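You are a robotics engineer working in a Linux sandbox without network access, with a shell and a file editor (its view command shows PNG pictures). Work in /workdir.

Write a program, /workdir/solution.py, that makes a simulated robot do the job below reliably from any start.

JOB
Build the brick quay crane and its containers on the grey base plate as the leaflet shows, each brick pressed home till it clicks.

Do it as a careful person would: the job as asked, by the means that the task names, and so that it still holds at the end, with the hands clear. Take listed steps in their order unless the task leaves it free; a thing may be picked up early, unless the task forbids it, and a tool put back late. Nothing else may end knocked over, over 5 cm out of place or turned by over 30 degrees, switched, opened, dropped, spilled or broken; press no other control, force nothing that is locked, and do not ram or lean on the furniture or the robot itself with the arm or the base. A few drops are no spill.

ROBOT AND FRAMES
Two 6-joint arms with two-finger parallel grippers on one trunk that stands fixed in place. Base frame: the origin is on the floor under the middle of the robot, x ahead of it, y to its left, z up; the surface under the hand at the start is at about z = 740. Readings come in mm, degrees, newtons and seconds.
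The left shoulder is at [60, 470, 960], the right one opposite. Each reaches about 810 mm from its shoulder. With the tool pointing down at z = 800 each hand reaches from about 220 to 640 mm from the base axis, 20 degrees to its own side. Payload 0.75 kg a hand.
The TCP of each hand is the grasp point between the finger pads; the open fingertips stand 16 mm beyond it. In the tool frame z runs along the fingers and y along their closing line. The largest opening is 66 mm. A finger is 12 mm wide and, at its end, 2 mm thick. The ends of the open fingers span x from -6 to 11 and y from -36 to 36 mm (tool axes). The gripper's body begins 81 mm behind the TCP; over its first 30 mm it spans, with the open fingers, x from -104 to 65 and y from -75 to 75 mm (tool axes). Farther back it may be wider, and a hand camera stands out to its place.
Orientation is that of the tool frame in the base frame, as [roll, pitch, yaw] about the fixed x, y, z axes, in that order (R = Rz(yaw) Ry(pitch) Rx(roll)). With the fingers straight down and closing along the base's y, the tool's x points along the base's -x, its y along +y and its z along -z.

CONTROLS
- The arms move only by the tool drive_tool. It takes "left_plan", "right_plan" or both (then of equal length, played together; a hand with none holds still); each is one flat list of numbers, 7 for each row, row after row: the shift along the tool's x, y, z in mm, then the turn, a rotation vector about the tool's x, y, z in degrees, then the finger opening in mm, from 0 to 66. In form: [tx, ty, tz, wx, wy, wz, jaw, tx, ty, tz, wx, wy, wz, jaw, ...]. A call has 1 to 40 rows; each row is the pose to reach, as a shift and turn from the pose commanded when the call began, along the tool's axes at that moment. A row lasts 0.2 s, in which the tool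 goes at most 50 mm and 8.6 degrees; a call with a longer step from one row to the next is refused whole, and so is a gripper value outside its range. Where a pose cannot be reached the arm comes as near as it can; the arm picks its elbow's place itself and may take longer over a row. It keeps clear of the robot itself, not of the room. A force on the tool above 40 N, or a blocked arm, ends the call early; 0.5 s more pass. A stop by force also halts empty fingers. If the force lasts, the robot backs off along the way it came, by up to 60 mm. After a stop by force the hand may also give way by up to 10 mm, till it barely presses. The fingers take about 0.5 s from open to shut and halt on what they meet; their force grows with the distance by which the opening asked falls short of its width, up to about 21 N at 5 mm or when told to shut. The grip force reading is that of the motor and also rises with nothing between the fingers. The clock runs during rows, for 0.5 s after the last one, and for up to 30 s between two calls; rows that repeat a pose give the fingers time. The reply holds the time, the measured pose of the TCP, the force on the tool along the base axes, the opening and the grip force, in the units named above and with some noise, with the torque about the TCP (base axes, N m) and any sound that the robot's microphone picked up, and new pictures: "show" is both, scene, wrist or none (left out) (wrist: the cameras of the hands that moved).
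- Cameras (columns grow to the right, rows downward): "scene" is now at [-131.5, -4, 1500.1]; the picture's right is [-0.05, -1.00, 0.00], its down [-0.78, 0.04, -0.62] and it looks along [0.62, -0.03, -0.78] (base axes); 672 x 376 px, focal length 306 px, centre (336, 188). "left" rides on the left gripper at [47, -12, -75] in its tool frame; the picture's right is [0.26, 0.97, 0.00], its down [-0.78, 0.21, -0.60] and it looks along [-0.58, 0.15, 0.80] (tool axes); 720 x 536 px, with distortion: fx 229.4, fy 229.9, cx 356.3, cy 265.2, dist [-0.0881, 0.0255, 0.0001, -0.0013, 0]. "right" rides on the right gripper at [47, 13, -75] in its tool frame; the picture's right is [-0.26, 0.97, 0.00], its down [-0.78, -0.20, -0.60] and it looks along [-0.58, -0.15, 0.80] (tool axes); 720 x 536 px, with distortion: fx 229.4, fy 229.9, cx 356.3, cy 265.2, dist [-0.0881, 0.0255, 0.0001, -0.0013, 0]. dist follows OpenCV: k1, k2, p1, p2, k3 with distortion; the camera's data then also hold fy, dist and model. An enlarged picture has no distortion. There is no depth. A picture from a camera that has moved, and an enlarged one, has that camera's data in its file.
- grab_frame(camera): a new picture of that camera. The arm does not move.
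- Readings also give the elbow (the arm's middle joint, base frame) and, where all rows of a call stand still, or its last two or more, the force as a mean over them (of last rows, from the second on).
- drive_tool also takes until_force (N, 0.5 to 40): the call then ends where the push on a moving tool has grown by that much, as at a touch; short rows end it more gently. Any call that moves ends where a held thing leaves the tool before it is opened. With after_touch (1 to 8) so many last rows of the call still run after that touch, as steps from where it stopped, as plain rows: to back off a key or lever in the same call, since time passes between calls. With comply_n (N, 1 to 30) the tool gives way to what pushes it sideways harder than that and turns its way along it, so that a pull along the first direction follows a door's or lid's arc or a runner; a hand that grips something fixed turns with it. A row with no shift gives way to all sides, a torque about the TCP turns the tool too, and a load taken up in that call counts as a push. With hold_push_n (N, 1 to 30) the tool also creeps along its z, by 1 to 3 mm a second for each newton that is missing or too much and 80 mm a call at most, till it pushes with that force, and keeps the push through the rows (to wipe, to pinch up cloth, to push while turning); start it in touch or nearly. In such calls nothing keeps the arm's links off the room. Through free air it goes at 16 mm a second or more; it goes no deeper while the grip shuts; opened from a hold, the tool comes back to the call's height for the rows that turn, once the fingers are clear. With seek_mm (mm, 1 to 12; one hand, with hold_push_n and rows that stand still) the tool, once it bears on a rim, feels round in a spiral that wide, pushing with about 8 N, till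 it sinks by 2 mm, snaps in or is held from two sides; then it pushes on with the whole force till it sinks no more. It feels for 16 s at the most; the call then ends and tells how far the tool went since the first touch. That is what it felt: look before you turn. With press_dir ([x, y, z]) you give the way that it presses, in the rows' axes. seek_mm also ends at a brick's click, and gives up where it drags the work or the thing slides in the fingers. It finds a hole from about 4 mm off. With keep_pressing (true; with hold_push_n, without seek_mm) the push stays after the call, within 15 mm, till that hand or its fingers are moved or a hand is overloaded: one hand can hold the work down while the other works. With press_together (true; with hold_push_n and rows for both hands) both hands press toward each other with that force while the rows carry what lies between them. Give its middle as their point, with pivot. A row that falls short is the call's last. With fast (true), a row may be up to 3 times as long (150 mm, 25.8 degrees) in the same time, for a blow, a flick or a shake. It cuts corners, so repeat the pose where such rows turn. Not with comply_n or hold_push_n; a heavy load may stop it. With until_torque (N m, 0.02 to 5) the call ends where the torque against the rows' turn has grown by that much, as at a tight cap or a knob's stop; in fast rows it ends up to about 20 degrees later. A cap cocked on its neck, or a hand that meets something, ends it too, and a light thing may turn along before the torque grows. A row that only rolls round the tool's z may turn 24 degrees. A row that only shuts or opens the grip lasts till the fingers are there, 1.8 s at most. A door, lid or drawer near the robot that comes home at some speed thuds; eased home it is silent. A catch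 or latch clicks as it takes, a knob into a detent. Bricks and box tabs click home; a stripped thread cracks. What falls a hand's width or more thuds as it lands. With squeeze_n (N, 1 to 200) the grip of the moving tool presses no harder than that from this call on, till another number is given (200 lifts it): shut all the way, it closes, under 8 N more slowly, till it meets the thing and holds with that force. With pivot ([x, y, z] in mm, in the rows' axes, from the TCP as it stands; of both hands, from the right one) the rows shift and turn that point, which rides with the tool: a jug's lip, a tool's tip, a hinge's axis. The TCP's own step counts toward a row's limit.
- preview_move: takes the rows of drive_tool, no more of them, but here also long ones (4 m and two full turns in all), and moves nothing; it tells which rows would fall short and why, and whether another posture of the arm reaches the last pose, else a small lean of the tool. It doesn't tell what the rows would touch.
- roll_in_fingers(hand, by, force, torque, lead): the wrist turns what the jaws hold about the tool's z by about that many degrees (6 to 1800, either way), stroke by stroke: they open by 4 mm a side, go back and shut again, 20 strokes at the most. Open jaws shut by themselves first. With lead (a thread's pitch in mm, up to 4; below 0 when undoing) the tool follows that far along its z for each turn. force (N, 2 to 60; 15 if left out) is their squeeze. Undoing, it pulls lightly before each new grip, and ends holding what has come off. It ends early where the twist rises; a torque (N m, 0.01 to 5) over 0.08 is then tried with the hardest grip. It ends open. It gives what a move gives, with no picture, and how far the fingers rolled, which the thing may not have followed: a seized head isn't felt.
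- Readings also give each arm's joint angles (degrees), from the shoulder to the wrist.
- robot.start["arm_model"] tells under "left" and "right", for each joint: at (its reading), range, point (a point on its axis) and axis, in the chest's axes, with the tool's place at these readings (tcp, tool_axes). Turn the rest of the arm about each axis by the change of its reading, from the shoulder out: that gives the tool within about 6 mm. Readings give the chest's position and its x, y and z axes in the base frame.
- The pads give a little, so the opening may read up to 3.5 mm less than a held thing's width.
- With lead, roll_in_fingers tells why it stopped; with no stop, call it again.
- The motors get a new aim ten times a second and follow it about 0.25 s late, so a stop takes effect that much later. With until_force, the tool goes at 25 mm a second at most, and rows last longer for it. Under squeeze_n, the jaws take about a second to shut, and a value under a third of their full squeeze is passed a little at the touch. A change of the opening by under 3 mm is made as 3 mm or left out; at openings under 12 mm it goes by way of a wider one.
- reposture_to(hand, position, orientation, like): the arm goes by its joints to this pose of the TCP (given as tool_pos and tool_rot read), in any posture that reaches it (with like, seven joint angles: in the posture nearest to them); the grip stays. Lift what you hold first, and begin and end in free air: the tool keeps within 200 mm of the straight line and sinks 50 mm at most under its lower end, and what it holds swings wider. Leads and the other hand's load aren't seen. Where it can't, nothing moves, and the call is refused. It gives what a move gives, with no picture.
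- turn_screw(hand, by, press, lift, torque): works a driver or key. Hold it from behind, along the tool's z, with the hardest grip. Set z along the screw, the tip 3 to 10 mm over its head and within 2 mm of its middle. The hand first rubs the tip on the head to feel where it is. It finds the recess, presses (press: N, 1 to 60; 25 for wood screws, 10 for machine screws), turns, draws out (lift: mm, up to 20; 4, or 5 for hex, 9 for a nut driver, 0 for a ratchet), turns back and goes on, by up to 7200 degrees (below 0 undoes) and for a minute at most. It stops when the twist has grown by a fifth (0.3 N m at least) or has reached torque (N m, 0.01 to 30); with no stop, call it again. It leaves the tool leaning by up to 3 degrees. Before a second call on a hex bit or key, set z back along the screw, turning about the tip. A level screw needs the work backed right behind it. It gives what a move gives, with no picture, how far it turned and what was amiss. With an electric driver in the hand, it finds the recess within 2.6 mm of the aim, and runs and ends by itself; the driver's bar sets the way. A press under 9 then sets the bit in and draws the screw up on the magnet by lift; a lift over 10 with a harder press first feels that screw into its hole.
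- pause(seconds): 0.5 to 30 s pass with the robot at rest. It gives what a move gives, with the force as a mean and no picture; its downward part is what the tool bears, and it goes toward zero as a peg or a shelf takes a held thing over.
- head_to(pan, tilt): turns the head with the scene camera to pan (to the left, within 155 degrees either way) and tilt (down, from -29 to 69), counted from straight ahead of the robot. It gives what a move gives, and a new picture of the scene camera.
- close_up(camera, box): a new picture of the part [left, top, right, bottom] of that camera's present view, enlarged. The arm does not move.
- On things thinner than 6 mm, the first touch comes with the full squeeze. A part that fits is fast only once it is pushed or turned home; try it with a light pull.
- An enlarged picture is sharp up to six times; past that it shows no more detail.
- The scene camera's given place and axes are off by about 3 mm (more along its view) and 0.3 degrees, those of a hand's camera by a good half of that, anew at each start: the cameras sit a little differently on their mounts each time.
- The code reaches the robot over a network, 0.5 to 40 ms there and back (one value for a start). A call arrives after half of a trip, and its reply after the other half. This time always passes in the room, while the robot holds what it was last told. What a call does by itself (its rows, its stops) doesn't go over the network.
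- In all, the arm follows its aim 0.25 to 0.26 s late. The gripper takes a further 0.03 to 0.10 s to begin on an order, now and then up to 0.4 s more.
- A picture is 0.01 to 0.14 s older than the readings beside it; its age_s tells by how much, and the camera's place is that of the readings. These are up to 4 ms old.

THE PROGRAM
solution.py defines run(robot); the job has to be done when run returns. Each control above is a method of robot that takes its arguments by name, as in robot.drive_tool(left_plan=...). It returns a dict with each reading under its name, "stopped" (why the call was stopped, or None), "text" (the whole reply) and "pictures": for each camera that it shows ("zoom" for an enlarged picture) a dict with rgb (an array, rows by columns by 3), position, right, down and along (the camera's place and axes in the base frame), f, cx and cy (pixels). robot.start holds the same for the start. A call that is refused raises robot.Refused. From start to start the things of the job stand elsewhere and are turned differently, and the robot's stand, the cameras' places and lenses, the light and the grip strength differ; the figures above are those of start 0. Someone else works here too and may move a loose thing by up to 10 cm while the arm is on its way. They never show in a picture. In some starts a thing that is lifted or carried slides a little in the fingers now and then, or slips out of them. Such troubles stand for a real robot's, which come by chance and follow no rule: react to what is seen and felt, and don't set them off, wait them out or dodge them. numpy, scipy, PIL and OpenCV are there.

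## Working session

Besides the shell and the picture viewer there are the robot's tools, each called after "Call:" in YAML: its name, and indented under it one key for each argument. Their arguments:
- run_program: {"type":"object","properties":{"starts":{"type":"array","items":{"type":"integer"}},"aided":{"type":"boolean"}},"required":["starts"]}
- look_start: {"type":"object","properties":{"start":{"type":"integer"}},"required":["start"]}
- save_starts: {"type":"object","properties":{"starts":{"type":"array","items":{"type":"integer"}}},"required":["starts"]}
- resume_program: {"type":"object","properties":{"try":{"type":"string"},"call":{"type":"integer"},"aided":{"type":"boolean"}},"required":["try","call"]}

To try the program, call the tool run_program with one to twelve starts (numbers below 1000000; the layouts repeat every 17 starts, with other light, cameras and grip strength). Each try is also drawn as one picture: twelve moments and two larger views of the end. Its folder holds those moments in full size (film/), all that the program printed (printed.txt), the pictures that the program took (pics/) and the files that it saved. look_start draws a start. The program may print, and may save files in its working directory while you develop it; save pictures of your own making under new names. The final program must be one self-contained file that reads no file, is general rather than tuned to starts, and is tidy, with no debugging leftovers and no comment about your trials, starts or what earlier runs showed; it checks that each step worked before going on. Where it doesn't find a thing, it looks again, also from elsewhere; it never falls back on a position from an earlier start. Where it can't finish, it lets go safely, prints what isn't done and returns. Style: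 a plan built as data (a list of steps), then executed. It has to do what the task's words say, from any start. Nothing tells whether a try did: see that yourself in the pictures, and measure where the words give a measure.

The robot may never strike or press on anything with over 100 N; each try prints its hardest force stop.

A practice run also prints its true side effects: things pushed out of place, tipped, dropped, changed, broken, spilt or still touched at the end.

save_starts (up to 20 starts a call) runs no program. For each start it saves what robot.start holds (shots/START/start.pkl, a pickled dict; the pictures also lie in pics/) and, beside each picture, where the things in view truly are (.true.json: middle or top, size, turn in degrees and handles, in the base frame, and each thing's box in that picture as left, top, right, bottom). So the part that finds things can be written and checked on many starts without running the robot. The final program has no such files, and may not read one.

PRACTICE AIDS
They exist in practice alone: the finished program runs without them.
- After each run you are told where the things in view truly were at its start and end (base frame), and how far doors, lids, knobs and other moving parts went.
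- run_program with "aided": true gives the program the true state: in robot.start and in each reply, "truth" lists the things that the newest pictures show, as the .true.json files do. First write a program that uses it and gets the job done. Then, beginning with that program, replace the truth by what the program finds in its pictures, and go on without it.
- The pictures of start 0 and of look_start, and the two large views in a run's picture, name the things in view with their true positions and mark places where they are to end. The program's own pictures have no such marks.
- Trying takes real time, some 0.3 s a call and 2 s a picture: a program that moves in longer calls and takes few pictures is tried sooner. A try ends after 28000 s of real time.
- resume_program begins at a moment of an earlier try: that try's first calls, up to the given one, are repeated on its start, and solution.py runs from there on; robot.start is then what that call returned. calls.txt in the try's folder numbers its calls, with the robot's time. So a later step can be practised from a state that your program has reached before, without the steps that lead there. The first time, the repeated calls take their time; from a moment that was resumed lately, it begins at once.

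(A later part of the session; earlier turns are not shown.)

```bash
cd /workdir && cat src/40_arm.py
```

```text
# -------------------------------------------------------------------------------- the arms

class Trouble(Exception):
    """A step went otherwise than planned."""


class Stopped(Trouble):
    """The robot ended a move by itself."""


TROUBLES = (Trouble, ValueError, QhullError, cv2.error)     # a picture that makes no sense is a trouble as well


class Rig:
    """The robot, its newest readings and what it has heard."""

    def __init__(self, robot):
        self.robot, self.readings = robot, robot.start
        self.clicks = 0                         # the clicks of the present step, less the pops of loosened parts

    @property
    def clicked(self):
        return self.clicks > 0

    def call(self, control, **arguments):
        try:
            reply = getattr(self.robot, control)(**arguments)
        except self.robot.Refused as refusal:
            raise Trouble(f"{control} was refused: {refusal}") from refusal
        if "right_tool_pos" in reply:
            self.readings = reply
        sounds = str(reply.get("heard"))
        self.clicks += sounds.count("click") - sounds.count("pop")
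        return reply

    def close_up(self, camera, box):
        return Picture(self.call("close_up", camera=camera, box=[int(round(v)) for v in box])["pictures"]["zoom"])

    def head_picture(self, pan, tilt):
        wide = Picture(self.call("head_to", pan=pan, tilt=tilt)["pictures"]["scene"])
        tile = wide.size * wide.f / SURVEY_FOCUS
        centres = [wide.centre + 0.97 * tile * shift for shift in product((-1, 0, 1), (-0.5, 0.5))]
        return stitch(wide, [self.close_up("scene", np.r_[at - tile / 2, at + tile / 2]) for at in centres])


DOWN = np.diag([-1.0, 1.0, -1.0, 1.0])          # the tool with its fingers down
UPPER_ARM_OFFSET = 11.2                         # the upper arm leans this much more than its joint reads
TRUNK_FRONT, TRUNK_TOP = 222.0, 835.0           # the robot keeps a gripper's body out of this corner
ROW_TURN = 7.5
DESCENT, WRIST_WAY = 25.0, (2, -2, 2)           # a descent's length, and how far the wrist's joints turn in it
STIFFNESS = np.array([4.9, 4.9, 4.9, 2.0, 2.0, 2.0])        # N m for each degree that a joint trails its command


class Arm:
    """One arm.  Its joints are swing, shoulder, elbow, forearm roll, wrist pitch and wrist roll."""

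    def __init__(self, rig, side):
        self.rig, self.side = rig, side
        start = rig.robot.start
        model = start["arm_model"][side]
        points = np.array(list(model["point"]) + [model["tcp"]]) + start["chest position"]
        self.shoulder = points[1]
        self.lengths = norm(np.diff(points[1::2], axis=0))
        self.ranges = np.delete(np.array(model["range"], float), 2, axis=0)
        self.ranges[1:3] += [[UPPER_ARM_OFFSET], [-UPPER_ARM_OFFSET]]
        self.ranges[[2, 4], 0] = 10             # keeps the elbow and the wrist from being straight
        self.errors = np.zeros(9)               # what the joints' readings and the shoulder's place are off by
        self.trail = np.zeros(6)                # how much more than foreseen the joints trail after a descent
        self.exact = None                       # the tool's pose as a picture gives it, until the arm moves again
        self.aim, self.jaw, self.anchored = self.read_pose(), self.gap, False

    def read(self, name):
        return np.array(self.rig.readings[f"{self.side}_{name}"], float)

    def read_pose(self):
        if self.exact is not None:
            return self.exact
        return pose(self.read("tool_pos"), Rotation.from_euler("xyz", self.read("tool_rot"), degrees=True).as_matrix())

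    @property
    def gap(self):
        return float(np.clip(self.read("finger_gap"), 0, 66))

    @property
    def rests(self):
        """Whether the tool has come down on something."""
        return self.read("wrist_force")[2] > 9

    @property
    def joints(self):
        return self.solve(self.read_pose())

    @property
    def pose(self):
        return self.true_tool(self.joints, self.errors)

    def solve(self, tools):
        """The joints that give these poses to an arm without errors."""
        upper, fore, hand = self.lengths
        x, y, z = np.moveaxis(tools[..., :3, 3] - hand * tools[..., :3, 2] - self.shoulder, -1, 0)
        elbow = np.arccos(np.clip((x * x + y * y + z * z - upper ** 2 - fore ** 2) / (2 * upper * fore), -1, 1))
        lean = np.arctan2(np.hypot(x, y), z) - np.arctan2(fore * np.sin(elbow), upper + fore * np.cos(elbow))
        swing = np.arctan2(y, x)
        forearm = Rotation.from_euler("ZY", np.stack([swing, lean + elbow], -1).reshape(-1, 2)).inv().as_matrix()
        wrist = np.moveaxis(forearm.reshape(tools[..., :3, :3].shape) @ tools[..., :3, :3], (-2, -1), (0, 1))
        return np.degrees(np.stack([swing, lean, elbow, np.arctan2(wrist[1, 2], wrist[0, 2]),
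                                    np.arccos(np.clip(wrist[2, 2], -1, 1)), np.arctan2(wrist[2, 1], -wrist[2, 0])], -1))

    def tool(self, joints):
        upper = Rotation.from_euler("ZY", joints[:2], degrees=True).as_matrix()
        fore = upper @ turn(y=joints[2])
        hand = fore @ Rotation.from_euler("ZYZ", joints[3:], degrees=True).as_matrix()
        return pose(self.shoulder + self.lengths @ [upper[:, 2], fore[:, 2], hand[:, 2]], hand)

    def true_tool(self, joints, errors):
        return pose(errors[6:]) @ self.tool(joints + errors[:6])

    def joints_for(self, tools):
        return self.solve(pose(-self.errors[6:]) @ tools) - self.errors[:6]

    def spare(self, tools):
        """How many degrees these poses leave to the joint that is nearest its limit."""
        return (np.ptp(self.ranges, axis=1) / 2 - np.abs(self.joints_for(tools) - self.ranges.mean(1))).min(-1)

    def drawn_in(self, tool, reach=597.0):
        """The pose, shifted level toward the shoulder as far as it takes to be within reach."""
        wrist = apply(tool, (0, 0, -self.lengths[2])) - self.shoulder - self.errors[6:]
        excess = max(0.0, norm(wrist[:2]) - np.sqrt(reach ** 2 - wrist[2] ** 2))
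        return pose(-excess * wrist * (1, 1, 0) / norm(wrist[:2])) @ tool

    def line(self, first, last, count):
        """Poses along a straight line, turning the way that the wrist can."""
        places = np.linspace(first[:3, 3], last[:3, 3], count + 1)[1:]
        postures = np.linspace(self.joints_for(first), self.joints_for(last), count + 1)[1:]
        return [self.drawn_in(pose(place, self.true_tool(joints, self.errors)[:3, :3]), 602.0)
                for place, joints in zip(places, postures)]

    def jacobian(self, joints, point):
        """How a point that rides on the tool moves, in mm for each degree of each joint."""
        here = apply(self.tool(joints), point)
        return np.array([apply(self.tool(joints + step), point) - here for step in 0.01 * np.eye(6)]).T / 0.01

    def sag(self, joints):
        reach = norm((self.tool(joints)[:3, 3] - self.shoulder)[:2])
        return np.array([0, 0.16 + 0.0021 * reach, 0.3, 0, 0, 0])

    @property
    def command(self):
        if not self.anchored:
            self.anchor()
        return self.solve(self.aim)

    def play(self, commands):
        """Plays joint commands, one in each row."""
        self.exact = None
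        for first in range(0, len(commands), 20):
            aims = np.array([self.tool(command) for command in commands[first:first + 20]])
            rows = [np.r_[offset_of(shift), self.jaw] for shift in inverse(self.aim) @ aims]
            reply = self.rig.call("drive_tool", **{f"{self.side}_plan": np.ravel(rows).tolist()})
            self.aim = aims[-1]
            self.anchored &= "out of reach" not in reply["text"]
            if reply["stopped"]:
                self.aim, self.anchored = self.read_pose(), False
                raise Stopped(f"the {self.side} arm was {reply['stopped']}")

    def anchor(self):
        """Rows count from the robot's own last command, which is not known at the start and after a stop."""
        self.aim = self.read_pose()
        for lift in (0, 8, 20):
            aim = raised(self.tool(self.joints - self.sag(self.joints)), lift)
            angles = Rotation.from_matrix(aim[:3, :3]).as_euler("xyz", degrees=True)
            with suppress(Trouble):
                self.rig.call("reposture_to", hand=self.side, position=aim[:3, 3].tolist(),
                              orientation=angles.tolist(), like=self.read("joint angles").tolist())
                self.aim, self.anchored, self.exact = aim, True, None
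                return

    def steps_through(self, commands, pace):
        """Rows from the present command through these ones, at most `pace` mm apart."""
        def is_too_far(first, last):
            step = offset_of(inverse(self.tool(first)) @ self.tool(last))
            return norm(step[:3]) > pace or norm(step[3:]) > ROW_TURN or np.abs(last - first).max() > 12

        rows = [self.command]
        for command in commands:
            leg = [rows[-1], command]
            while any(map(is_too_far, leg, leg[1:])):
                leg = np.linspace(rows[-1], command, len(leg) + 1)
            rows += list(leg[1:])
        return rows[1:]

    def move(self, *tools, pace=40.0):
        """Takes the tool through these poses, to within a few mm."""
        if self.spare(np.array(tools)).min() < 0:
            raise Trouble(f"the {self.side} arm cannot reach that far")
        rows = self.steps_through([joints - self.sag(joints) for joints in self.joints_for(np.array(tools))], pace)
        self.play(rows + rows[-1:])
        if norm(self.pose[:3, 3] - tools[-1][:3, 3]) > 25:
            self.anchored = False
            raise Trouble(f"the {self.side} arm fell short")

    def rising(self, heights):
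        """Commands that go straight up.  The first one takes up the shoulder's slack, so that nothing is dragged."""
        postures = self.joints_for(np.array([self.drawn_in(raised(self.pose, up), 604.0) for up in (0, *heights)]))
        return [joints - self.sag(joints) * (1, 1.9, 1, 1, 1, 1) for joints in postures]

    def rise(self, height):
        self.play(self.steps_through(self.rising(height * np.array([0.3, 0.6, 1])), 12))

    def descend(self, goal, beyond=0.0):
        """Comes straight down to the goal, slowly and with each joint turning one way, so that friction repeats.

        To land on something there, it aims a little beyond.
        """
        if self.spare(goal) < 0:
            raise Trouble(f"the {self.side} arm cannot reach that far")
        joints = self.joints_for(raised(goal, -beyond))
        rates, sag = self.jacobian(joints, TIP), self.sag(joints)
        way = np.r_[np.linalg.solve(rates[:, :3], DESCENT * UP - rates[:, 3:] @ WRIST_WAY), WRIST_WAY]
        command = joints - sag - np.clip(way, -1, 1) * (0.17, 0.7 * sag[1], 0.45, 0.15, 0.2, 0.15) - self.trail
        lift_off = self.rising([9]) if self.pose[2, 3] < goal[2, 3] + DESCENT / 2 else []
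        way_down = [command + share * way for share in np.linspace(0.9, 0, 10)]
        self.play(self.steps_through(lift_off + [command + way], 15) + way_down)

    def make_up_for(self, goal, landed):
        """Corrects the next descent by what the last one missed.  One that has landed tells nothing of the height."""
        miss = (apply(self.pose, TIP) - apply(goal, TIP)) * (1, 1, not (landed or self.rests))
        if self.anchored and norm(miss) < 9:
            self.trail += np.linalg.pinv(self.jacobian(self.joints, TIP)) @ miss * (0.45 if norm(miss) < 1.5 else 0.85)
            self.trail[5] += 0.6 * rotvec(inverse(goal) @ self.pose)[2]
            self.trail = np.clip(self.trail, -0.8, 0.8)

    def pushing(self, joints, force, point, ways):
        """The command that pushes down with a point on the tool, while the joints turn these ways (1 to -1)."""
        torques = -force * np.degrees(self.jacobian(joints, point)[2]) / 1000
        return joints - self.sag(joints) * (1 - 0.7 * ways) + torques / STIFFNESS

    def press(self, force, point):
        rows = list(np.linspace(self.command, self.pushing(self.joints, force, point, 1 if force else 0.5), 6)[1:])
        self.play(rows + rows[-1:])

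    def drag(self, shift):
        """Slides what the fingertips rest on over the table."""
        postures = self.joints_for(np.array([pose(share * shift) @ self.pose for share in np.linspace(0, 1, 14)]))
        ways = np.sign(postures[-1] - postures[0])
        self.play(self.steps_through([self.pushing(joints, 7, TIP, ways) for joints in postures], 10))
        self.press(0, TIP)

    def press_home(self, point, forces):
        """Presses harder and harder till a click is heard, and lets up again."""
        with suppress(Stopped):
            for force in forces:
                if not self.rig.clicked:
                    self.press(force, point)
        self.press(0, point)

    def set_jaw(self, opening):
        """Fingers that bear on the table would jam, so the hand lets up first; a stop makes it let up as well."""
        if self.rests:
            with suppress(Stopped):
                self.press(0, TIP)
        self.jaw = float(opening)
        try:
            self.play([self.command] * 2)
        except Stopped:
            self.play([self.command] * 2)
```

```bash
cd /workdir && cat src/50_hand.py
```

```text
# -------------------------------------------------------------------------------- the hands' cameras

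HAND_VIEW = (120, 0, 600, 357)
ERROR_SPREAD = np.array([1.3, 0.2, 0.33, 3, 3, 2.5, 12, 4, 1.2])


class Hand(Arm):
    """An arm with its camera.  Whatever it sees standing on the table teaches it its own errors."""

    def __init__(self, rig, side):
        super().__init__(rig, side)
        self.lens = Picture(rig.robot.start["pictures"][side])
        self.given_mount = self.mount = inverse(self.read_pose()) @ self.lens.pose
        self.doubt = self.first_doubt()
        self.load = None                        # the held part, in the tool's frame
        self.shunned = []                       # poses at which something has lately gone wrong
        self.calibrated = False

    def first_doubt(self):
        """The covariance of the errors.  They are large at the wrist, but mostly cancel at the fingertips."""
        joints = self.solve(offset(*self.shoulder[:2] + (480, 0), TABLE) @ DOWN)
        slopes = np.c_[self.jacobian(joints, TIP), np.eye(3)] / 6
        return np.linalg.inv(np.diag(ERROR_SPREAD ** -2) + slopes.T @ slopes)

    def camera(self, picture, errors=None):
        joints = self.solve(picture.pose @ inverse(self.given_mount))
        return self.true_tool(joints, self.errors if errors is None else errors) @ self.mount

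    def look(self, box=HAND_VIEW):
        picture = self.rig.close_up(self.side, box)
        self.exact = picture.pose @ inverse(self.given_mount)
        return picture

    def fingers(self):
        return finger_shape(round(self.gap)), inverse(self.mount)

    def screens(self):
        """What stands in the camera's view: the fingers and the held part."""
        load = [(shape_of(self.load.name), inverse(self.mount) @ self.load.pose)] if self.load else []
        return [self.fingers()] + load

    def find_mount(self, pictures):
        """Measures where the camera sits from the open fingertips."""
        tips, shifts = finger_shape(self.gap, FINGER_CUTS[:2]), []
        guesses = [inverse(self.given_mount) @ offset(x, y) for x, y in product((-2.5, 0, 2.5), repeat=2)]
        for picture in pictures:
            fits = [fit_shape(picture, tips, guess, (), (7, 4, 2, 1.2), (3, 3, 2, 0.1, 0.1, 0.1)) for guess in guesses]
            shifts.append(inverse(max(fits, key=lambda fit: fit.score).pose)[:3, 3])
        self.mount = pose(np.median(shifts, axis=0), self.given_mount[:3, :3])

    def sensitivity(self, picture, expected):
        """How the arm's errors shift and turn a thing that is seen, along the thing's own axes."""
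        seen_at = inverse(self.camera(picture)) @ expected
        return np.array([offset_of(inverse(expected) @ self.camera(picture, self.errors + step) @ seen_at)
                         for step in 0.01 * np.eye(9)]).T / 0.01

    def learn(self, picture, fit, expected):
        """A Kalman step.  A thing that has been moved still tells the table's height and tilt."""
        self.doubt += np.diag((0.018 * ERROR_SPREAD) ** 2)
        slopes = self.sensitivity(picture, expected)
        miss = offset_of(inverse(expected) @ self.camera(picture) @ fit.pose)
        for shift, spin in ((2, 0.7), (50, 20)):
            leeway = np.diag(np.square([shift, shift, 0.5, 0.25, 0.25, spin]))
            spread = slopes @ self.doubt @ slopes.T + 4 * fit.doubt + leeway
            if miss @ np.linalg.solve(spread, miss) < 20:
                gain = self.doubt @ slopes.T @ np.linalg.inv(spread)
                self.errors, self.doubt = self.errors - gain @ miss, self.doubt - gain @ slopes @ self.doubt
                return

    def spot(self, picture, shape, expected, reach):
        """Fits a thing that stands on the table within `reach` of where it is expected; the pose is the camera's."""
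        slopes, screens = self.sensitivity(picture, expected), self.screens()
        unsure = np.sqrt(np.diag(slopes @ self.doubt @ slopes.T))
        guess = inverse(self.camera(picture)) @ expected
        guesses = [guess @ offset(z=z, rz=yaw) for z in either_way(2 * unsure[2], 250 / shape.length)
                   for yaw in either_way(2 * unsure[5] + reach / 4, 160 / shape.length)]
        slack = (20, 20, 0.4 + 2 * unsure[2], *np.maximum(unsure[3:5], 0.15), 10)
        fits = [fit_shape(picture, shape, found.pose, screens, slack=slack)
                for found in search_near(picture, shape, guesses, reach + 2.5 * unsure[:2].max(), screens, keep=4)]
        fit = max(fits, key=lambda fit: fit.worth, default=Fit(guess, 0.0, 0))
        return counted_off(picture, shape, fit, screens) if reach >= PITCH / 2 else fit

    def locate(self, picture, shape, expected, reach):
        """Spots a thing and learns from it.  The pose is the room's."""
        fit, screens = self.spot(picture, shape, expected, reach), self.screens()
        free = fit_shape(picture, shape, fit.pose, screens, (1.5, 1))
        if free.score > 0.6 and free.count > 150:
            self.learn(picture, free, expected)
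        level = inverse(self.camera(picture)) @ standing(self.camera(picture) @ fit.pose, expected[2, 3])
        fit = fit_shape(picture, shape, level, screens, (2.5, 1.5, 1), (20, 20, 0.4, 0.25, 0.25, 10))
        return fit._replace(pose=self.camera(picture) @ fit.pose)

    def locate_stray(self, picture, shape, expected, reach):
        guess, screens = inverse(self.camera(picture)) @ expected, self.screens()
        level_axes = np.argsort(np.abs(expected[2, :3]))[:2]
        fits = [fit_shape(picture, shape, found.pose, screens, (6, 4, 2.5, 1.5), (2, 2, 2, 4, 4, 4))
                for found in search_near(picture, shape, [guess], reach + 3, screens, 4, level_axes)]
        fit = max(fits, key=lambda fit: fit.worth, default=Fit(guess, 0.0, 0))
        return fit._replace(pose=self.camera(picture) @ fit.pose)

    def make_out(self, name, spots):
        """Enlarges the view of some spots, which lie behind one another, and fits a part that lies on one of them."""
        sight = apply(inverse(self.pose @ self.mount), spots[0])
        half = self.lens.size / 2 * min(self.lens.f / (2.4 * sight[2]), 1)
        middle = np.clip(self.lens.project(sight), half, self.lens.size - half)
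        picture = self.look(np.r_[middle - half, middle + half])
        camera = self.camera(picture)
        fit = fit_lying(picture, name, inverse(camera) @ np.array([*map(pose, spots)]), self.screens())
        hidden = finger_shape(66).hides(self.mount[:3, 3], apply(self.mount @ fit.pose, [shape_of(name).middle])).any()
        end_on = is_narrow(name) and abs(fit.pose[:3, 2] @ fit.pose[:3, 3]) > 0.97 * norm(fit.pose[:3, 3])
        unsure = hidden or end_on or (fit.score - 0.4) * np.sqrt(fit.count) < 2.6
        return fit._replace(pose=camera @ fit.pose, score=0.0 if unsure else fit.score)

    def calibrate(self, pictures, things):
        """Finds the errors that most of the things in these pictures agree on, and then refines them."""
        self.find_mount(pictures)
        self.errors, self.doubt = np.zeros(9), self.first_doubt()
        sights = []
        for picture in pictures:
            places = apply(inverse(self.camera(picture)), [at[:3, 3] + 10 * UP for _, at in things])
            sights += [(picture, *things[k]) for k in np.argsort(norm(places))[:8]
                       if picture.shows(picture.project(places[k]), 40)]
        slopes, misses = np.zeros((len(sights), 6, 9)), np.zeros((len(sights), 6))
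        for k, (picture, shape, at) in enumerate(sights):
            if shape.length < 70 and (fit := self.spot(picture, shape, at, 6)).score > 0.42:
                sureness = np.linalg.inv(np.linalg.cholesky(9 * fit.doubt + np.diag([2, 2, 1, 1, 1, 1])))
                slopes[k] = sureness @ self.sensitivity(picture, at)
                misses[k] = sureness @ offset_of(inverse(at) @ self.camera(picture) @ fit.pose)
        known = np.linalg.inv(self.doubt)
        for leeway in (12, 6, 4, 3, 2, 2, 2):
            weights = (1 + (norm(misses + slopes @ self.errors) / leeway) ** 2) ** -2
            self.doubt = np.linalg.inv(known + np.einsum("n,nij,nik", weights, slopes, slopes))
            self.errors = -self.doubt @ np.einsum("n,nij,ni", weights, slopes, misses)
        for sight in sights:
            self.locate(*sight, 4)
        self.calibrated = True

    def grip(self, part):
        """Shuts the fingers on a part, which they centre and partly square.  Gives the ways in which it may sit."""
        shape, opening, held = shape_of(part.name), self.jaw, inverse(self.pose) @ part.pose
        closing = held[1, :3]
        across = closing * ((1, 1, 0) if KINDS[part.name].form == "round" else abs(closing) == abs(closing).max())
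        across /= norm(across)
        pads = apply(inverse(held), TIP - 6 * UP)
        pinched = apply(held, pads - (pads - shape.middle) @ across * across)
        roll, _, twist = np.degrees(np.arcsin(np.cross(held[:3, :3] @ across, (0, 1, 0))))
        shares = product(*(np.linspace(angle, 0, int(abs(angle) / 3.5) + 1) for angle in (roll, twist)))
        ways = [offset(*pinched * (1, 0, 1), rx=rx, rz=rz) @ pose(-pinched) @ held for rx, rz in shares]
        self.load = Part(part.name, ways[0])
        self.set_jaw(0)
        if not np.ptp(shape.hulls[0] @ across) - 4 < self.gap < opening - 5:
            self.release(opening)
            raise Trouble(f"the fingers did not get hold of the {part.name}")
        return ways

    def release(self, opening):
        self.load = None
        self.set_jaw(opening)

    def look_at_load(self):
        name, held = self.load
        pixels = self.lens.project(apply(inverse(self.mount) @ held, shape_of(name).hulls[0]))
        return self.look(np.clip([pixels.min(0) - 16, pixels.max(0) + 22], 0, self.lens.size).ravel())

    def measure_load(self, ways=None):
        """Finds where the held part sits, if it can.  The pads leave it free to slide along them and to pitch."""
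        name = self.load.name
        if self.gap < 8:
            self.load = None
            raise Trouble(f"the {name} has left the fingers")
        shape, picture, screens = shape_of(name), self.look_at_load(), [self.fingers()]
        guesses = inverse(self.mount) @ np.array(ways or [self.load.pose])
        reach, skew = (2.5, 0.4) if len(guesses) == 1 else (7, 2)
        spin = 3 if KINDS[name].form == "round" and not is_narrow(name) else skew
        depth = 0.03 if is_narrow(name) else 1

        def best_fit(guesses, reach, axes, slack):
            fits = [fit_shape(picture, shape, found.pose, screens, (6, 4, 2.5, 1.5), slack)
                    for found in search_near(picture, shape, guesses, reach, screens, 3, axes)]
            return max(fits, key=lambda fit: fit.score, default=Fit(guesses[0], 0.0, 0))

        fit = best_fit(guesses, reach, (0, 1), (2, 1, depth, skew, 1, spin))
        moved = len(guesses) == 1 and norm((fit.pose - guesses[0])[:3, 3]) > (1.2 if ways else 0.6)
        if moved or fit.score < 0.52:
            pitched = [guesses[0] @ offset(ry=pitch) for pitch in either_way(24, 3)]
            slid = best_fit(pitched, 12, (0, 2), (3, 1, 3, skew, 4, spin))
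            margin = (0.3 if moved and not ways else 1.2) / np.sqrt(slid.count + 1)
            fit = slid if slid.score > max(fit.score + margin, least_score(name)) else fit
        if KINDS[name].length > 2:
            fit = counted_off(picture, shape, fit, screens)
        if seen := fit.score > least_score(name) - 0.05:
            self.load = Part(name, self.mount @ fit.pose)
        return seen

    def lowest_point(self, load_at):
        """How high the lowest point of the fingers is when the held part has this pose."""
        return apply(load_at @ inverse(self.load.pose), hand_points(round(self.gap), 0))[:, 2].min()
```

```bash
cd /workdir && cat src/60_planner.py
```

```text
# -------------------------------------------------------------------------------- choosing grasps and ways

HOVER = 55.0
CLEARANCE = 22.0
RELAY_COST = 2.5
RASH_COST = 35.0                                # a carry that costs more would knock into something

# A hand takes the part that stands at `source` by a grasp (the tool's pose in the part's frame) and with this opening.
# It fits it at a seat in the base plate's frame or, with no seat, puts it down at the best of the places.
Carry = namedtuple("Carry", "cost hand source grasp opening seat places", defaults=[None] * 6)
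Places = namedtuple("Places", "poses costs")


def opening_for(name):
    return KINDS[name].width * PITCH + 16


def span_of(name, twist):
    """How wide a part is between fingers that are turned against it by this much."""
    length, width = 2 * half_size(name)
    across, along = np.cos(np.radians(twist)), abs(np.sin(np.radians(twist)))
    return min((width + 20 * along) / across, width * across + length * along)


@lru_cache(maxsize=None)
def grasps_of(name, along, most_lean, most_roll):
    """Grasps across the part's width, with their leans and rolls.  A flat part is taken right down at the table."""
    tip = 0.0 if is_flat(name) else 6.0
    half = (KINDS[name].height - tip) / 2
    along = 5.0 if KINDS[name].form == "slope" else along
    options = np.array(list(product((0, 180), either_way(most_lean, 6), either_way(most_roll * (tip > 0), 7))))
    grasps = []
    for flip, lean, roll in options:
        height = tip + half * np.cos(np.radians(lean)) + 5.1 * np.sin(np.radians(abs(lean))) + 0.3 * abs(roll)
        attitude = offset(along, 0, height, rz=flip) @ offset(rx=roll) @ offset(ry=lean) @ DOWN
        grasps.append(attitude @ offset(-PAD_X, 0, half - TIP_Z))
    return np.array(grasps), np.abs(options[:, 1]), np.abs(options[:, 2])


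def turned(name, matrix, span=360):
    """The poses in which the part stands just as it does in this one."""
    return matrix @ np.array([offset(rz=yaw) for yaw in range(0, span, symmetry(name))])


def carried(points, tools):
    return points @ tools[:, :3, :3].transpose(0, 2, 1) + tools[:, None, :3, 3]


def crowding(tools, gap, ground):
    """How far a hand at each of these poses reaches into the table, what stands on it or the robot's trunk."""
    costs = sum(weight * np.minimum(ground.depth(carried(hand_points(gap, margin), tools)), most)
                for margin, weight, most in ((2, 0.35, 200), (8, 0.05, 20)))
    x, _, z = carried(body_points(0), tools).T
    costs += np.maximum(np.where(x < TRUNK_FRONT, TRUNK_TOP, TABLE + 6) - z, 0).max(0)
    return costs + np.maximum(TABLE - 1 - carried(hand_points(gap, 0), tools)[..., 2], 0).max(1)


def tool_costs(hand, tools, gap, ground, least_spare=0.8):
    """What speaks against working at each of these poses: joints near their limits, and things in the way."""
    spare = np.minimum(hand.spare(tools), hand.spare(raised(tools, 30)) + 3)
    usable = spare > least_spare
    costs = np.where(usable, 0.04 * np.maximum(least_spare + 8 - spare, 0) ** 2, np.inf)
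    batches = np.array_split(tools[usable], usable.sum() // 200 + 1)
    costs[usable] += np.concatenate([crowding(batch, gap, ground) for batch in batches])
    for shunned in hand.shunned:
        costs += 2 * ((norm((tools - shunned)[..., :2, 3]) < 25) & (norm((tools - shunned)[..., :3, 0]) < 0.4))
    return costs


def best_picks(hand, name, places, grasps, gap, ground):
    """For each place and grasp: the least cost of taking the part, and the part's pose that goes with it."""
    sources = turned(name, places[:, None])
    costs = tool_costs(hand, sources[:, :, None] @ grasps, gap, ground)
    return costs.min(1), np.take_along_axis(sources, costs.argmin(1)[..., None, None], 1)


def loose_picks(hand, part, ground):
    """The best ways to take a part that is only to be moved.  If need be it is taken aslant or off its middle."""
    name, kind = part.name, KINDS[part.name]
    twists = () if kind.form == "round" else (22, -22) if kind.form == "slope" else (22, -22, 42, -42)
    alongs = either_way(half_size(name)[0] - PITCH, 32 if kind.length > 4 else 16) if kind.length > 3 else [0.0]
    options = [(along, 0, 16) for along in alongs] + [(0.0, twist, 10) for twist in (0, *twists)]
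    picks = []
    for along, twist, room in options:
        grasps, leans, rolls = grasps_of(name, along, 54, 14)
        grasps, opening = offset(rz=twist) @ grasps, min(round(span_of(name, twist)) + room, 66)
        (costs,), (sources,) = best_picks(hand, name, part.pose[None], grasps, opening, ground)
        costs += (leans / 30) ** 2 + (rolls / 8) ** 2 + abs(twist) / 12 + (along / 70) ** 2 + (16 - room) / 8
        picks += [Carry(costs[k], hand, sources[k], grasps[k], opening) for k in np.argsort(costs)[:6]]
    return sorted(picks, key=lambda pick: pick.cost)[:16]


def stray_picks(hand, part, ground):
    """The best ways to take a stray by its middle, from any side."""
    shape, picks = shape_of(part.name), []
    sides = [pose(), offset(rz=90), offset(rx=90)]
    sides = [offset(rz=twist) for twist in range(0, 180, 15)] if KINDS[part.name].form == "round" else sides
    leans = np.array([offset(ry=lean) @ offset(rz=flip) @ DOWN for lean, flip in product(range(0, 360, 5), (0, 180))])
    for side, beyond in product(sides, (-1, 2, 5)):
        span = round(np.ptp(shape.edges[:, :3] @ side[:3, 1]))
        if span < 52:
            grasps = pose(shape.middle) @ side @ leans @ offset(-PAD_X, 0, beyond - TIP_Z)
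            tools = part.pose @ grasps
            costs = np.max([tool_costs(hand, tools, gap, ground) for gap in (span, span + 14)], axis=0)
            costs += (6 * tools[:, 2, 1]) ** 2 + (2 + 2 * tools[:, 2, 2]) ** 2 + (5 - beyond) / 4
            picks += [Carry(cost, hand, part.pose.copy(), grasp, span + 14) for cost, grasp in zip(costs, grasps)]
    return sorted(picks, key=lambda pick: pick.cost)[:120]


def free_places(name, ground, hands, plate):
    """Poses with room for the part and the fingers on the bare table, close to the hands and the base plate."""
    spots = np.mgrid[220:700:20, -600:500:20].reshape(2, -1).T
    spine = np.linspace(-1, 1, 9)[:, None] * np.r_[np.ptp(half_size(name)), 0, 0]
    distances = [norm(spots - point[:2]) for point in (plate[:3, 3], *(hand.shoulder for hand in hands))]
    distances[0] = distances[0] + 250
    places = set()
    for yaw in range(0, symmetry(name), 15):
        room = ground.room[ground.cells(spots[:, None] + (spine @ turn(z=yaw).T)[:, :2])].min(1) - half_size(name)[1]
        for pair, wanted in product(combinations(distances, 2), (25, 70)):
            order = np.argsort(np.max(pair, axis=0) + 4 * np.maximum(wanted - room, 0))
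            places.update((*spots[k], yaw) for k in order[room[order] > 14][:6])
    return np.array([offset(x, y, TABLE, rz=yaw) for x, y, yaw in sorted(places)]).reshape(-1, 4, 4)


def righting_places(name, ground, hands, plate):
    """Free places for a part that is held in any way.  They cost the less, the easier it is to get upright from there.

    An end that is too thin to stand on is set down aslant, so that the part tips onto its foot.
    """
    spots = free_places(name, ground, hands, plate)
    ends = (68,) if is_flat(name) else (90, -45) if KINDS[name].form == "slope" else (90,)
    attitudes = [offset(rx=roll) for roll in (0, 90, 180)] + [offset(ry=pitch) for pitch in ends]
    ways = [resting(name, offset(rz=yaw) @ attitude)
            for yaw, attitude in product(range(0, 360, max(symmetry(name), 90)), attitudes)]
    poses = (spots[:, None] @ np.array(ways)).reshape(-1, 4, 4)
    grasps, leans, _ = grasps_of(name, 0.0, 42, 0)
    onward = [best_picks(hand, name, poses, grasps[leans == lean], opening_for(name), ground)[0].min(1) + lean / 8
              for hand, lean in product(hands, (0, 42))]
    cramped = np.maximum(60 - ground.room[ground.cells(poses[:, :3, 3])], 0) / 40
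    return Places(poses, np.minimum(np.min(onward, axis=0), 12) + cramped)


def outlook_costs(tools, plate):
    """A hand's camera sees more of the studs from over the plate's middle."""
    costs = norm((tools @ (47, 0, 0, 1) - plate[:, 3])[..., :2]) / 150
    return costs - costs.min()


def fitting_costs(hand, step, plate, ground):
    """The seats and the grasps for a step, and what speaks against each pair of them."""
    grasps, leans, _ = grasps_of(step.kind, studs_under(step).mean(0)[0], 30, 0)
    seats = turned(step.kind, pose(seat_of(step)), 180)
    tools = plate @ seats[:, None] @ grasps
    costs = tool_costs(hand, tools, opening_for(step.kind) - 4, ground, 4)
    return seats, grasps, costs + outlook_costs(tools, plate) + (leans / 13) ** 2


def last_carries(hands, step, places, plate, ground):
    """The best carry from each of the places to the step's seat."""
    best, opening = [Carry(np.inf)] * len(places), opening_for(step.kind)
    for hand in hands:
        seats, grasps, fitting = fitting_costs(hand, step, plate, ground)
        good = np.argsort(fitting.min(0))[:len(grasps) if len(places) == 1 else 8]
        costs, sources = best_picks(hand, step.kind, places, grasps[good], opening, ground)
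        costs += fitting.min(0)[good]
        for i, k in enumerate(costs.argmin(1)):
            if costs[i, k] < best[i].cost:
                seat = seats[fitting[:, good[k]].argmin()]
                best[i] = Carry(costs[i, k], hand, sources[i, k], grasps[good[k]], opening, seat)
    return best


def best_place(hand, name, grasp, opening, places, ground):
    """The least cost of putting a part down by this grasp, and the part's pose that goes with it."""
    poses = turned(name, places.poses[:, None])
    costs = tool_costs(hand, poses @ grasp, opening, ground, 3) + places.costs[:, None]
    return costs.min(), poses.reshape(-1, 4, 4)[costs.argmin()]


def best_move(name, picks, places, ground):
    """The best carry from one of the picks to one of the places."""
    best = Carry(np.inf)
    for pick in sorted(picks, key=lambda pick: pick.cost):
        if RELAY_COST + pick.cost + places.costs.min(initial=np.inf) < best.cost:
            cost, _ = best_place(pick.hand, name, pick.grasp, pick.opening, places, ground)
            move = pick._replace(cost=RELAY_COST + pick.cost + cost, places=places)
            best = min(best, move, key=lambda carry: carry.cost)
    return best


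def best_relay(hands, step, part, plate, ground, later_ground):
    """The best carry to a free place, counting what it will cost to go on from there when the step is due."""
    poses = free_places(part.name, later_ground, hands, plate)
    onward = [carry.cost for carry in last_carries(hands, step, poses, plate, later_ground)]
    places = Places(poses, np.minimum(onward, 10 + norm((poses - plate)[:, :2, 3]) / 100))
    return best_move(part.name, [pick for hand in hands for pick in loose_picks(hand, part, ground)], places, ground)


def best_righting(hands, part, plate, ground):
    """The best carry that stands a stray upright on the table, or at least brings it nearer to that."""
    places = righting_places(part.name, ground, hands, plate)
    return best_move(part.name, [pick for hand in hands for pick in stray_picks(hand, part, ground)], places, ground)


def next_carry(hands, step, part, plate, ground):
    """The first carry on the cheapest way of a loose part to its seat."""
    direct, = last_carries(hands, step, part.pose[None], plate, ground)
    if direct.cost < RELAY_COST:
        return direct
    return min(direct, best_relay(hands, step, part, plate, ground, ground), key=lambda carry: carry.cost)


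def best_poke(hands, plate, spot, ground, shift):
    """The hand and the pose in which shut fingers best stand on a spot of the plate, also once that is shifted."""
    options = np.array(list(product(range(0, 360, 90), either_way(30, 6), either_way(14, 7))))
    tools = plate @ np.array([offset(*spot, rz=yaw) @ offset(rx=roll) @ offset(ry=lean) @ DOWN @ pose(-TIP)
                              for yaw, lean, roll in options])
    costs = np.array([tool_costs(hand, raised(tools, STUD_HEIGHT + 3), 0, ground, 3)
                      + 100 * (hand.spare(pose(shift) @ tools) < 3)
                      + norm(hand.joints_for(tools) - hand.joints) / 200 for hand in hands])
    costs += 3 * outlook_costs(tools, plate) + (options[:, 1] / 13) ** 2 + (options[:, 2] / 6) ** 2
    which, best = np.unravel_index(costs.argmin(), costs.shape)
    return hands[which], tools[best]


def plate_shift(hands, steps, plate, ground, loose):
    """How the base plate is best shifted for these steps; not at all while the first one's seat is within reach."""
    def reach_cost(step, shift):
        return min(20, *(fitting_costs(hand, step, pose(shift) @ plate, ground)[2].min() for hand in hands))

    def cost(shift):
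        covered = foot + shift
        return (sum(reach_cost(step, shift) for step in steps) + norm(shift) / 15 + crowd.depth(covered) / 20
                + 100 * np.mean(~crowd.table[crowd.cells(covered)]))

    if reach_cost(steps[0], np.zeros(3)) < 6:
        return np.zeros(3)
    foot, crowd = apply(plate, shape_of("base plate").edges[::7, :3] * (1.1, 1.2, 0)), ground.with_parts(loose)
    return min([np.zeros(3)] + [length * way for length in (25, 45, 70, 100) for way in ring(12)], key=cost)


def plan_way(hand, goal, ground):
    """Poses that lead the tool to the goal: up, across and down, no higher and no farther round than need be."""
    points = hand_points(round(max(hand.gap, hand.jaw)), 0)
    if hand.load:
        points = np.vstack([points, apply(hand.load.pose, shape_of(hand.load.name).edges[::5, :3])])
    start, ground, ways = hand.pose, ground.grown(CLEARANCE), []
    for level, pull in product(TABLE + np.array([75, 100, 125, 150, 180, 220, 280, 350]), (0, 50, 120)):
        first, last = (hand.drawn_in(pose([-pull * (end[0, 3] > 450), 0, max(level - end[2, 3], 0)]) @ end)
                       for end in (start, goal))
        way, cost = [], 2.0 * pull
        for here, there in ((start, first), (first, last), (last, goal)):
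            length = norm((there - here)[:3, 3]) + np.abs(hand.joints_for(there) - hand.joints_for(here)).max()
            leg = np.array(hand.line(here, there, int(length / 35) + 1))
            cost += length * (1 + ground.depth(carried(points, leg)).mean() + 1000 * (hand.spare(leg).min() < 0))
            way += list(leg) if length > 1 or there is goal else []
        ways.append((cost, way))
    return min(ways, key=lambda way: way[0])[1]
```

```bash
cd /workdir && sed -n 1,230p src/70_builder.py
```

```text
# -------------------------------------------------------------------------------- building

HEAD_VIEWS = ((-6, 52), (-18, 54), (8, 50))
ON_STUDS = 3.9                                  # a part that rests on the studs' tops is this high over its seat
ALIGNED = 0.55                                  # the studs surely take a part from this far off
PULL = 12.0                                     # a part is tried by lifting it this far
NUDGES = np.vstack([np.zeros((2, 3)), 0.6 * ring(4)])
TAPS, CARRIES, ATTEMPTS = 12, 10, 7


def forces_for(name):
    """How hard a held part is pressed; any harder and it would slide in the fingers."""
    return (10, 15) if is_narrow(name) else (12, 20) if KINDS[name].length == 2 or is_flat(name) else (12, 20, 26)


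def push_spots(steps):
    """Where fingers can push on these parts, over each group of studs that holds one."""
    for k, step in enumerate(steps):
        kind, studs = KINDS[step.kind], studs_under(step)
        for group in [studs] if kind.length <= 4 else [studs[:4], studs[-4:], studs]:
            spot = seat_of(step) + group.mean(0) + (6 * (kind.form == "slope"), 0, kind.height + 1.5)
            if all((np.abs(spot - seat_of(other))[:2] > half_size(other.kind)).any() for other in steps[k + 1:]):
                yield spot


class Builder:
    """Knows what lies where, and carries the steps out."""

    def __init__(self, robot):
        self.rig = Rig(robot)
        self.hands = [Hand(self.rig, side) for side in ("left", "right")]
        self.at_work = list(self.hands)
        self.plate, self.built, self.loose = None, (), []
        self.head_view = None
        self.bare_ground = Ground(np.zeros(MAP_SIZE, np.float32), np.zeros(MAP_SIZE, bool))
        self.pressed = False                    # whether the next step's part may be stuck on its studs

    @property
    def on_plate(self):
        """The steps whose parts stand on the base plate, whether they are home or not."""
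        return tuple(PLAN[:len(self.built) + (self.pressed and not any(hand.load for hand in self.hands))])

    def crane(self, steps):
        return [Part("base plate", self.plate)] + [Part(step.kind, self.plate @ pose(seat_of(step))) for step in steps]

    def ground(self, without=None, before=None):
        """All that stands on the table, now or when a later step is due."""
        crane = [] if self.plate is None else self.crane(PLAN[:PLAN.index(before)] if before else self.on_plate)
        return self.bare_ground.with_parts(crane + [part for part in self.loose if part is not without])

    def landmarks(self):
        plate = shape_of("base plate", self.on_plate), standing(self.plate)
        return [plate] + [(shape_of(part.name), part.pose) for part in self.loose if part.stands]

    def wanted(self, but=()):
        """The names of the parts that ought to lie loose, without these."""
        names = Counter(step.kind for step in PLAN[len(self.built) + self.pressed:])
        names -= Counter(part.name for part in (*but, *(hand.load for hand in self.hands if hand.load)))
        return list(names.elements())

    def forget(self, part):
        self.loose = [other for other in self.loose if other is not part]

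    # ------------------------------------------------------------------ getting about

    def travel(self, hand, goal):
        self.park(but=hand)
        self.at_work = [hand]
        hand.move(*plan_way(hand, hand.drawn_in(goal), self.ground()))

    def park(self, but=None):
        for hand in [hand for hand in self.at_work if hand is not but]:
            hand.move(*plan_way(hand, offset(330, hand.shoulder[1], TABLE + 350) @ DOWN, self.ground()))
            self.at_work.remove(hand)

    # ------------------------------------------------------------------ looking

    def survey(self):
        """Finds the base plate and the loose parts with the head, which turns further while any is missing.

        Gives the parts that have turned up in new places.
        """
        self.park()
        names, known, first, findings = self.wanted(), self.loose, self.plate is None, []
        for pan, tilt in HEAD_VIEWS:
            view = Survey(self.rig.head_picture(pan, tilt))
            plate = view.find_plate(self.on_plate, self.plate)
            if plate is not None:
                parts = view.find_parts(names) if names else []
                findings.append((plate, parts + view.hidden_parts(names, parts, known), view))
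                if len(findings[-1][1]) == len(names):
                    break
        if not findings:
            raise Trouble("the base plate is not to be seen")
        self.plate, self.loose, self.head_view = max(findings, key=lambda finding: len(finding[1]))
        self.bare_ground = self.head_view.ground()
        if not self.built and self.plate[1, 0] > 0:
            self.plate = self.plate @ offset(rz=180)        # the leaflet's front is the side toward the robot
        return [part for part in self.loose if not first and not any(
            other.name == part.name and other.stands == part.stands and norm((other.pose - part.pose)[:3, 3]) < 10
            for other in known)]

    def inspect(self, spot, name):
        """Looks round a spot with a hand's camera for a part that may lie in any way, also on other parts."""
        hand = min(self.hands, key=lambda hand: norm(spot - hand.shoulder[:2]) - 150 * (hand in self.at_work))
        self.calibrate(hand)
        hand.jaw = 66.0
        self.travel(hand, offset(np.clip(spot[0] + 30, 370, 560), spot[1], TABLE + 200) @ DOWN)
        picture = hand.look()
        picture.pose = hand.camera(picture)
        plate, *parts = self.crane(self.on_plate) + self.loose
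        known = Ground(0 * self.bare_ground.heights, self.bare_ground.table).with_parts([plate] + parts)
        view = Survey(picture, known)
        view.set_aside(finger_shape(66, FINGER_CUTS[:4]), hand.pose)
        for part in parts:
            view.set_aside(shape_of(part.name), part.pose)
        leads = [known.floors(picture.pose, ray, shape_of(name).length / 2) for ray in view.leads(name, plate.pose)]
        for spots in sorted(filter(None, leads), key=lambda spots: norm(spots[0][:2] - spot)):
            fit = hand.make_out(name, spots)
            if known.has_room_for(Part(name, fit.pose)) and view.likeness(name, fit) > least_score(name) + 0.07:
                upright = fit.pose[2, 3] < TABLE + 3 and fit.pose[2, 2] > 0.998
                self.loose.append(Part(name, standing(fit.pose) if upright else fit.pose))
                self.head_view.set_aside(shape_of(name), fit.pose)
                self.bare_ground = self.head_view.ground()
                return

    def search(self, doubtful):
        """Looks closely at these parts, which may have toppled, and all over the table for any that is missing."""
        for part in doubtful:
            self.forget(part)
        spots = [self.plate[:2, 3] + shift for shift in ((0, 0), (110, 0))]
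        spots += sorted(np.array([*product((340, 530), range(-450, 451, 180))]), key=lambda spot: norm(spot - spots[0]))
        for spot in [part.pose[:2, 3] for part in doubtful] + spots:
            for name in self.wanted(but=self.loose):
                self.inspect(spot, name)
        self.loose += [part for part in doubtful if part.name in self.wanted(but=self.loose)]

    def calibrate(self, hand):
        """Shows the hand's camera the base plate and some of the parts from four sides, unless it has seen them."""
        if hand.calibrated:
            return
        hand.jaw, pictures, ground = 66.0, [], self.ground().grown(CLEARANCE)
        spots = np.array([at[:2, 3] for _, at in self.landmarks()])
        costs = norm(spots - hand.shoulder[:2]) / 100 - 2 * (np.arange(len(spots)) == 0)
        for yaw in np.sign(hand.shoulder[1]) * np.array([0, 40, -50, -120]):
            views = np.array([hand.drawn_in(offset(*spot, TABLE + 115, rz=yaw) @ DOWN, 560) for spot in spots])
            best = np.argmin(costs + tool_costs(hand, views, 66, ground))
            costs += 3 * (norm(spots - spots[best]) < 70)
            self.travel(hand, views[best])
            pictures.append(hand.look())
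        hand.calibrate(pictures, self.landmarks())

    def find_part(self, hand, part, expected, reach):
        """The part's pose as this hand sees it.  A part that is not there is forgotten."""
        locate, expected = (hand.locate, standing(expected)) if part.stands else (hand.locate_stray, expected)
        fit = locate(hand.look(), shape_of(part.name), expected, reach)
        if fit.score < least_score(part.name):
            self.forget(part)
            raise Trouble(f"the {part.name} is not where it was")
        part.pose[:] = standing(fit.pose) if part.stands else fit.pose
        return pose(fit.pose[:3, 3], expected[:3, :3]) if is_narrow(part.name) and part.stands else fit.pose

    def find_plate(self, hand, reaches=(8,)):
        """Takes the base plate to be where this hand sees it, and gives the picture and the fit's score.

        A plate that has been moved is left to the head, since the hand may see neither of its ends.
        """
        shape, picture = shape_of("base plate", self.on_plate), hand.look()
        for reach in reaches:
            fit = hand.locate(picture, shape, standing(self.plate), reach)
            if fit.score > least_score("base plate") and norm((fit.pose - self.plate)[:2, 3]) < PITCH / 2:
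                self.plate = fit.pose
                return picture, fit.score
        raise Trouble("the base plate is not where it was")

    def compare(self, hand, step, seat):
        """How far beside its stud the held part's worst socket is, and how high the sockets are over the seat."""
        if not hand.measure_load() or hand.lowest_point(pose()) < -2:
            raise Trouble(f"the {step.kind} sits badly in the fingers")
        shifts = apply(inverse(self.plate @ seat) @ hand.pose @ hand.load.pose, studs_under(step)) - studs_under(step)
        return norm(shifts[:, :2]).max(), shifts[:, 2].mean()

    def off_seat(self, hand, step):
        """How far from its seat the hand sees the step's part, which may be home, on the studs' tops or aslant."""
        picture, _ = self.find_plate(hand)
        plate = inverse(hand.camera(picture)) @ self.plate
        seat, screens = plate @ pose(seat_of(step)), hand.screens() + [(shape_of("base plate", self.built), plate)]
        fits = [fit_shape(picture, shape_of(step.kind), seat @ offset(z=z), screens, slack=(3, 3, play, play, play, 1))
                for z, play in ((0, 0.07), (ON_STUDS - 1, 0.07), (ON_STUDS / 2, 1))]
        fit = max(fits, key=lambda fit: fit.score)
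        return norm((fit.pose - seat)[:3, 3]) if fit.score > least_score(step.kind) - 0.05 else np.inf

    # ------------------------------------------------------------------ handling

    def pick(self, part, carry):
        """Takes the part, unless it is seen to stand so that the carry has to be planned anew."""
        hand, grasp, flat = carry.hand, carry.grasp, is_flat(part.name) and part.stands
        hand.jaw = carry.opening
        self.travel(hand, raised(carry.source @ grasp, HOVER))
        seen = self.find_part(hand, part, carry.source, 10)
        moved = offset_of(inverse(carry.source) @ seen)
        if norm(moved[:3]) > 6 or norm(moved[3:]) > 8 or hand.spare(seen @ grasp) < 0:
            return False
        for allowed in (1.5, 2.0, 2.5, 3.0):
            hand.descend(seen @ grasp, (allowed - 0.5) * flat)
            seen = self.find_part(hand, part, seen, 3)
            along, across, above = apply(inverse(seen) @ hand.pose, TIP) - apply(grasp, TIP)
            hand.make_up_for(seen @ grasp, flat and above < 2)
            if max(abs(along), abs(across) / 2, abs(above) * (1.4 if flat else 0.7)) < allowed:
                break
            if hand.rests and above > 4:
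                raise Trouble(f"something is in the hand's way to the {part.name}")
        else:
            raise Trouble(f"the fingers do not get down beside the {part.name}")
        ways = hand.grip(Part(part.name, seen))
        self.forget(part)
        hand.rise(HOVER)
        hand.measure_load(ways)
        return True

    def put_down(self, hand, opening, places):
        name, grasp = hand.load.name, inverse(hand.load.pose)
        opening = min(max(opening, round(hand.gap) + 12), 66)
        _, place = best_place(hand, name, grasp, opening, places, self.ground())
        self.travel(hand, raised(place @ grasp, HOVER))
        hand.measure_load()
        aim = raised(place, max(TABLE - hand.lowest_point(place), 0))
        for beyond in (1.0, 2.5, 4.0):
            hand.descend(aim @ inverse(hand.load.pose), beyond)
            landed = hand.pose @ hand.load.pose
```

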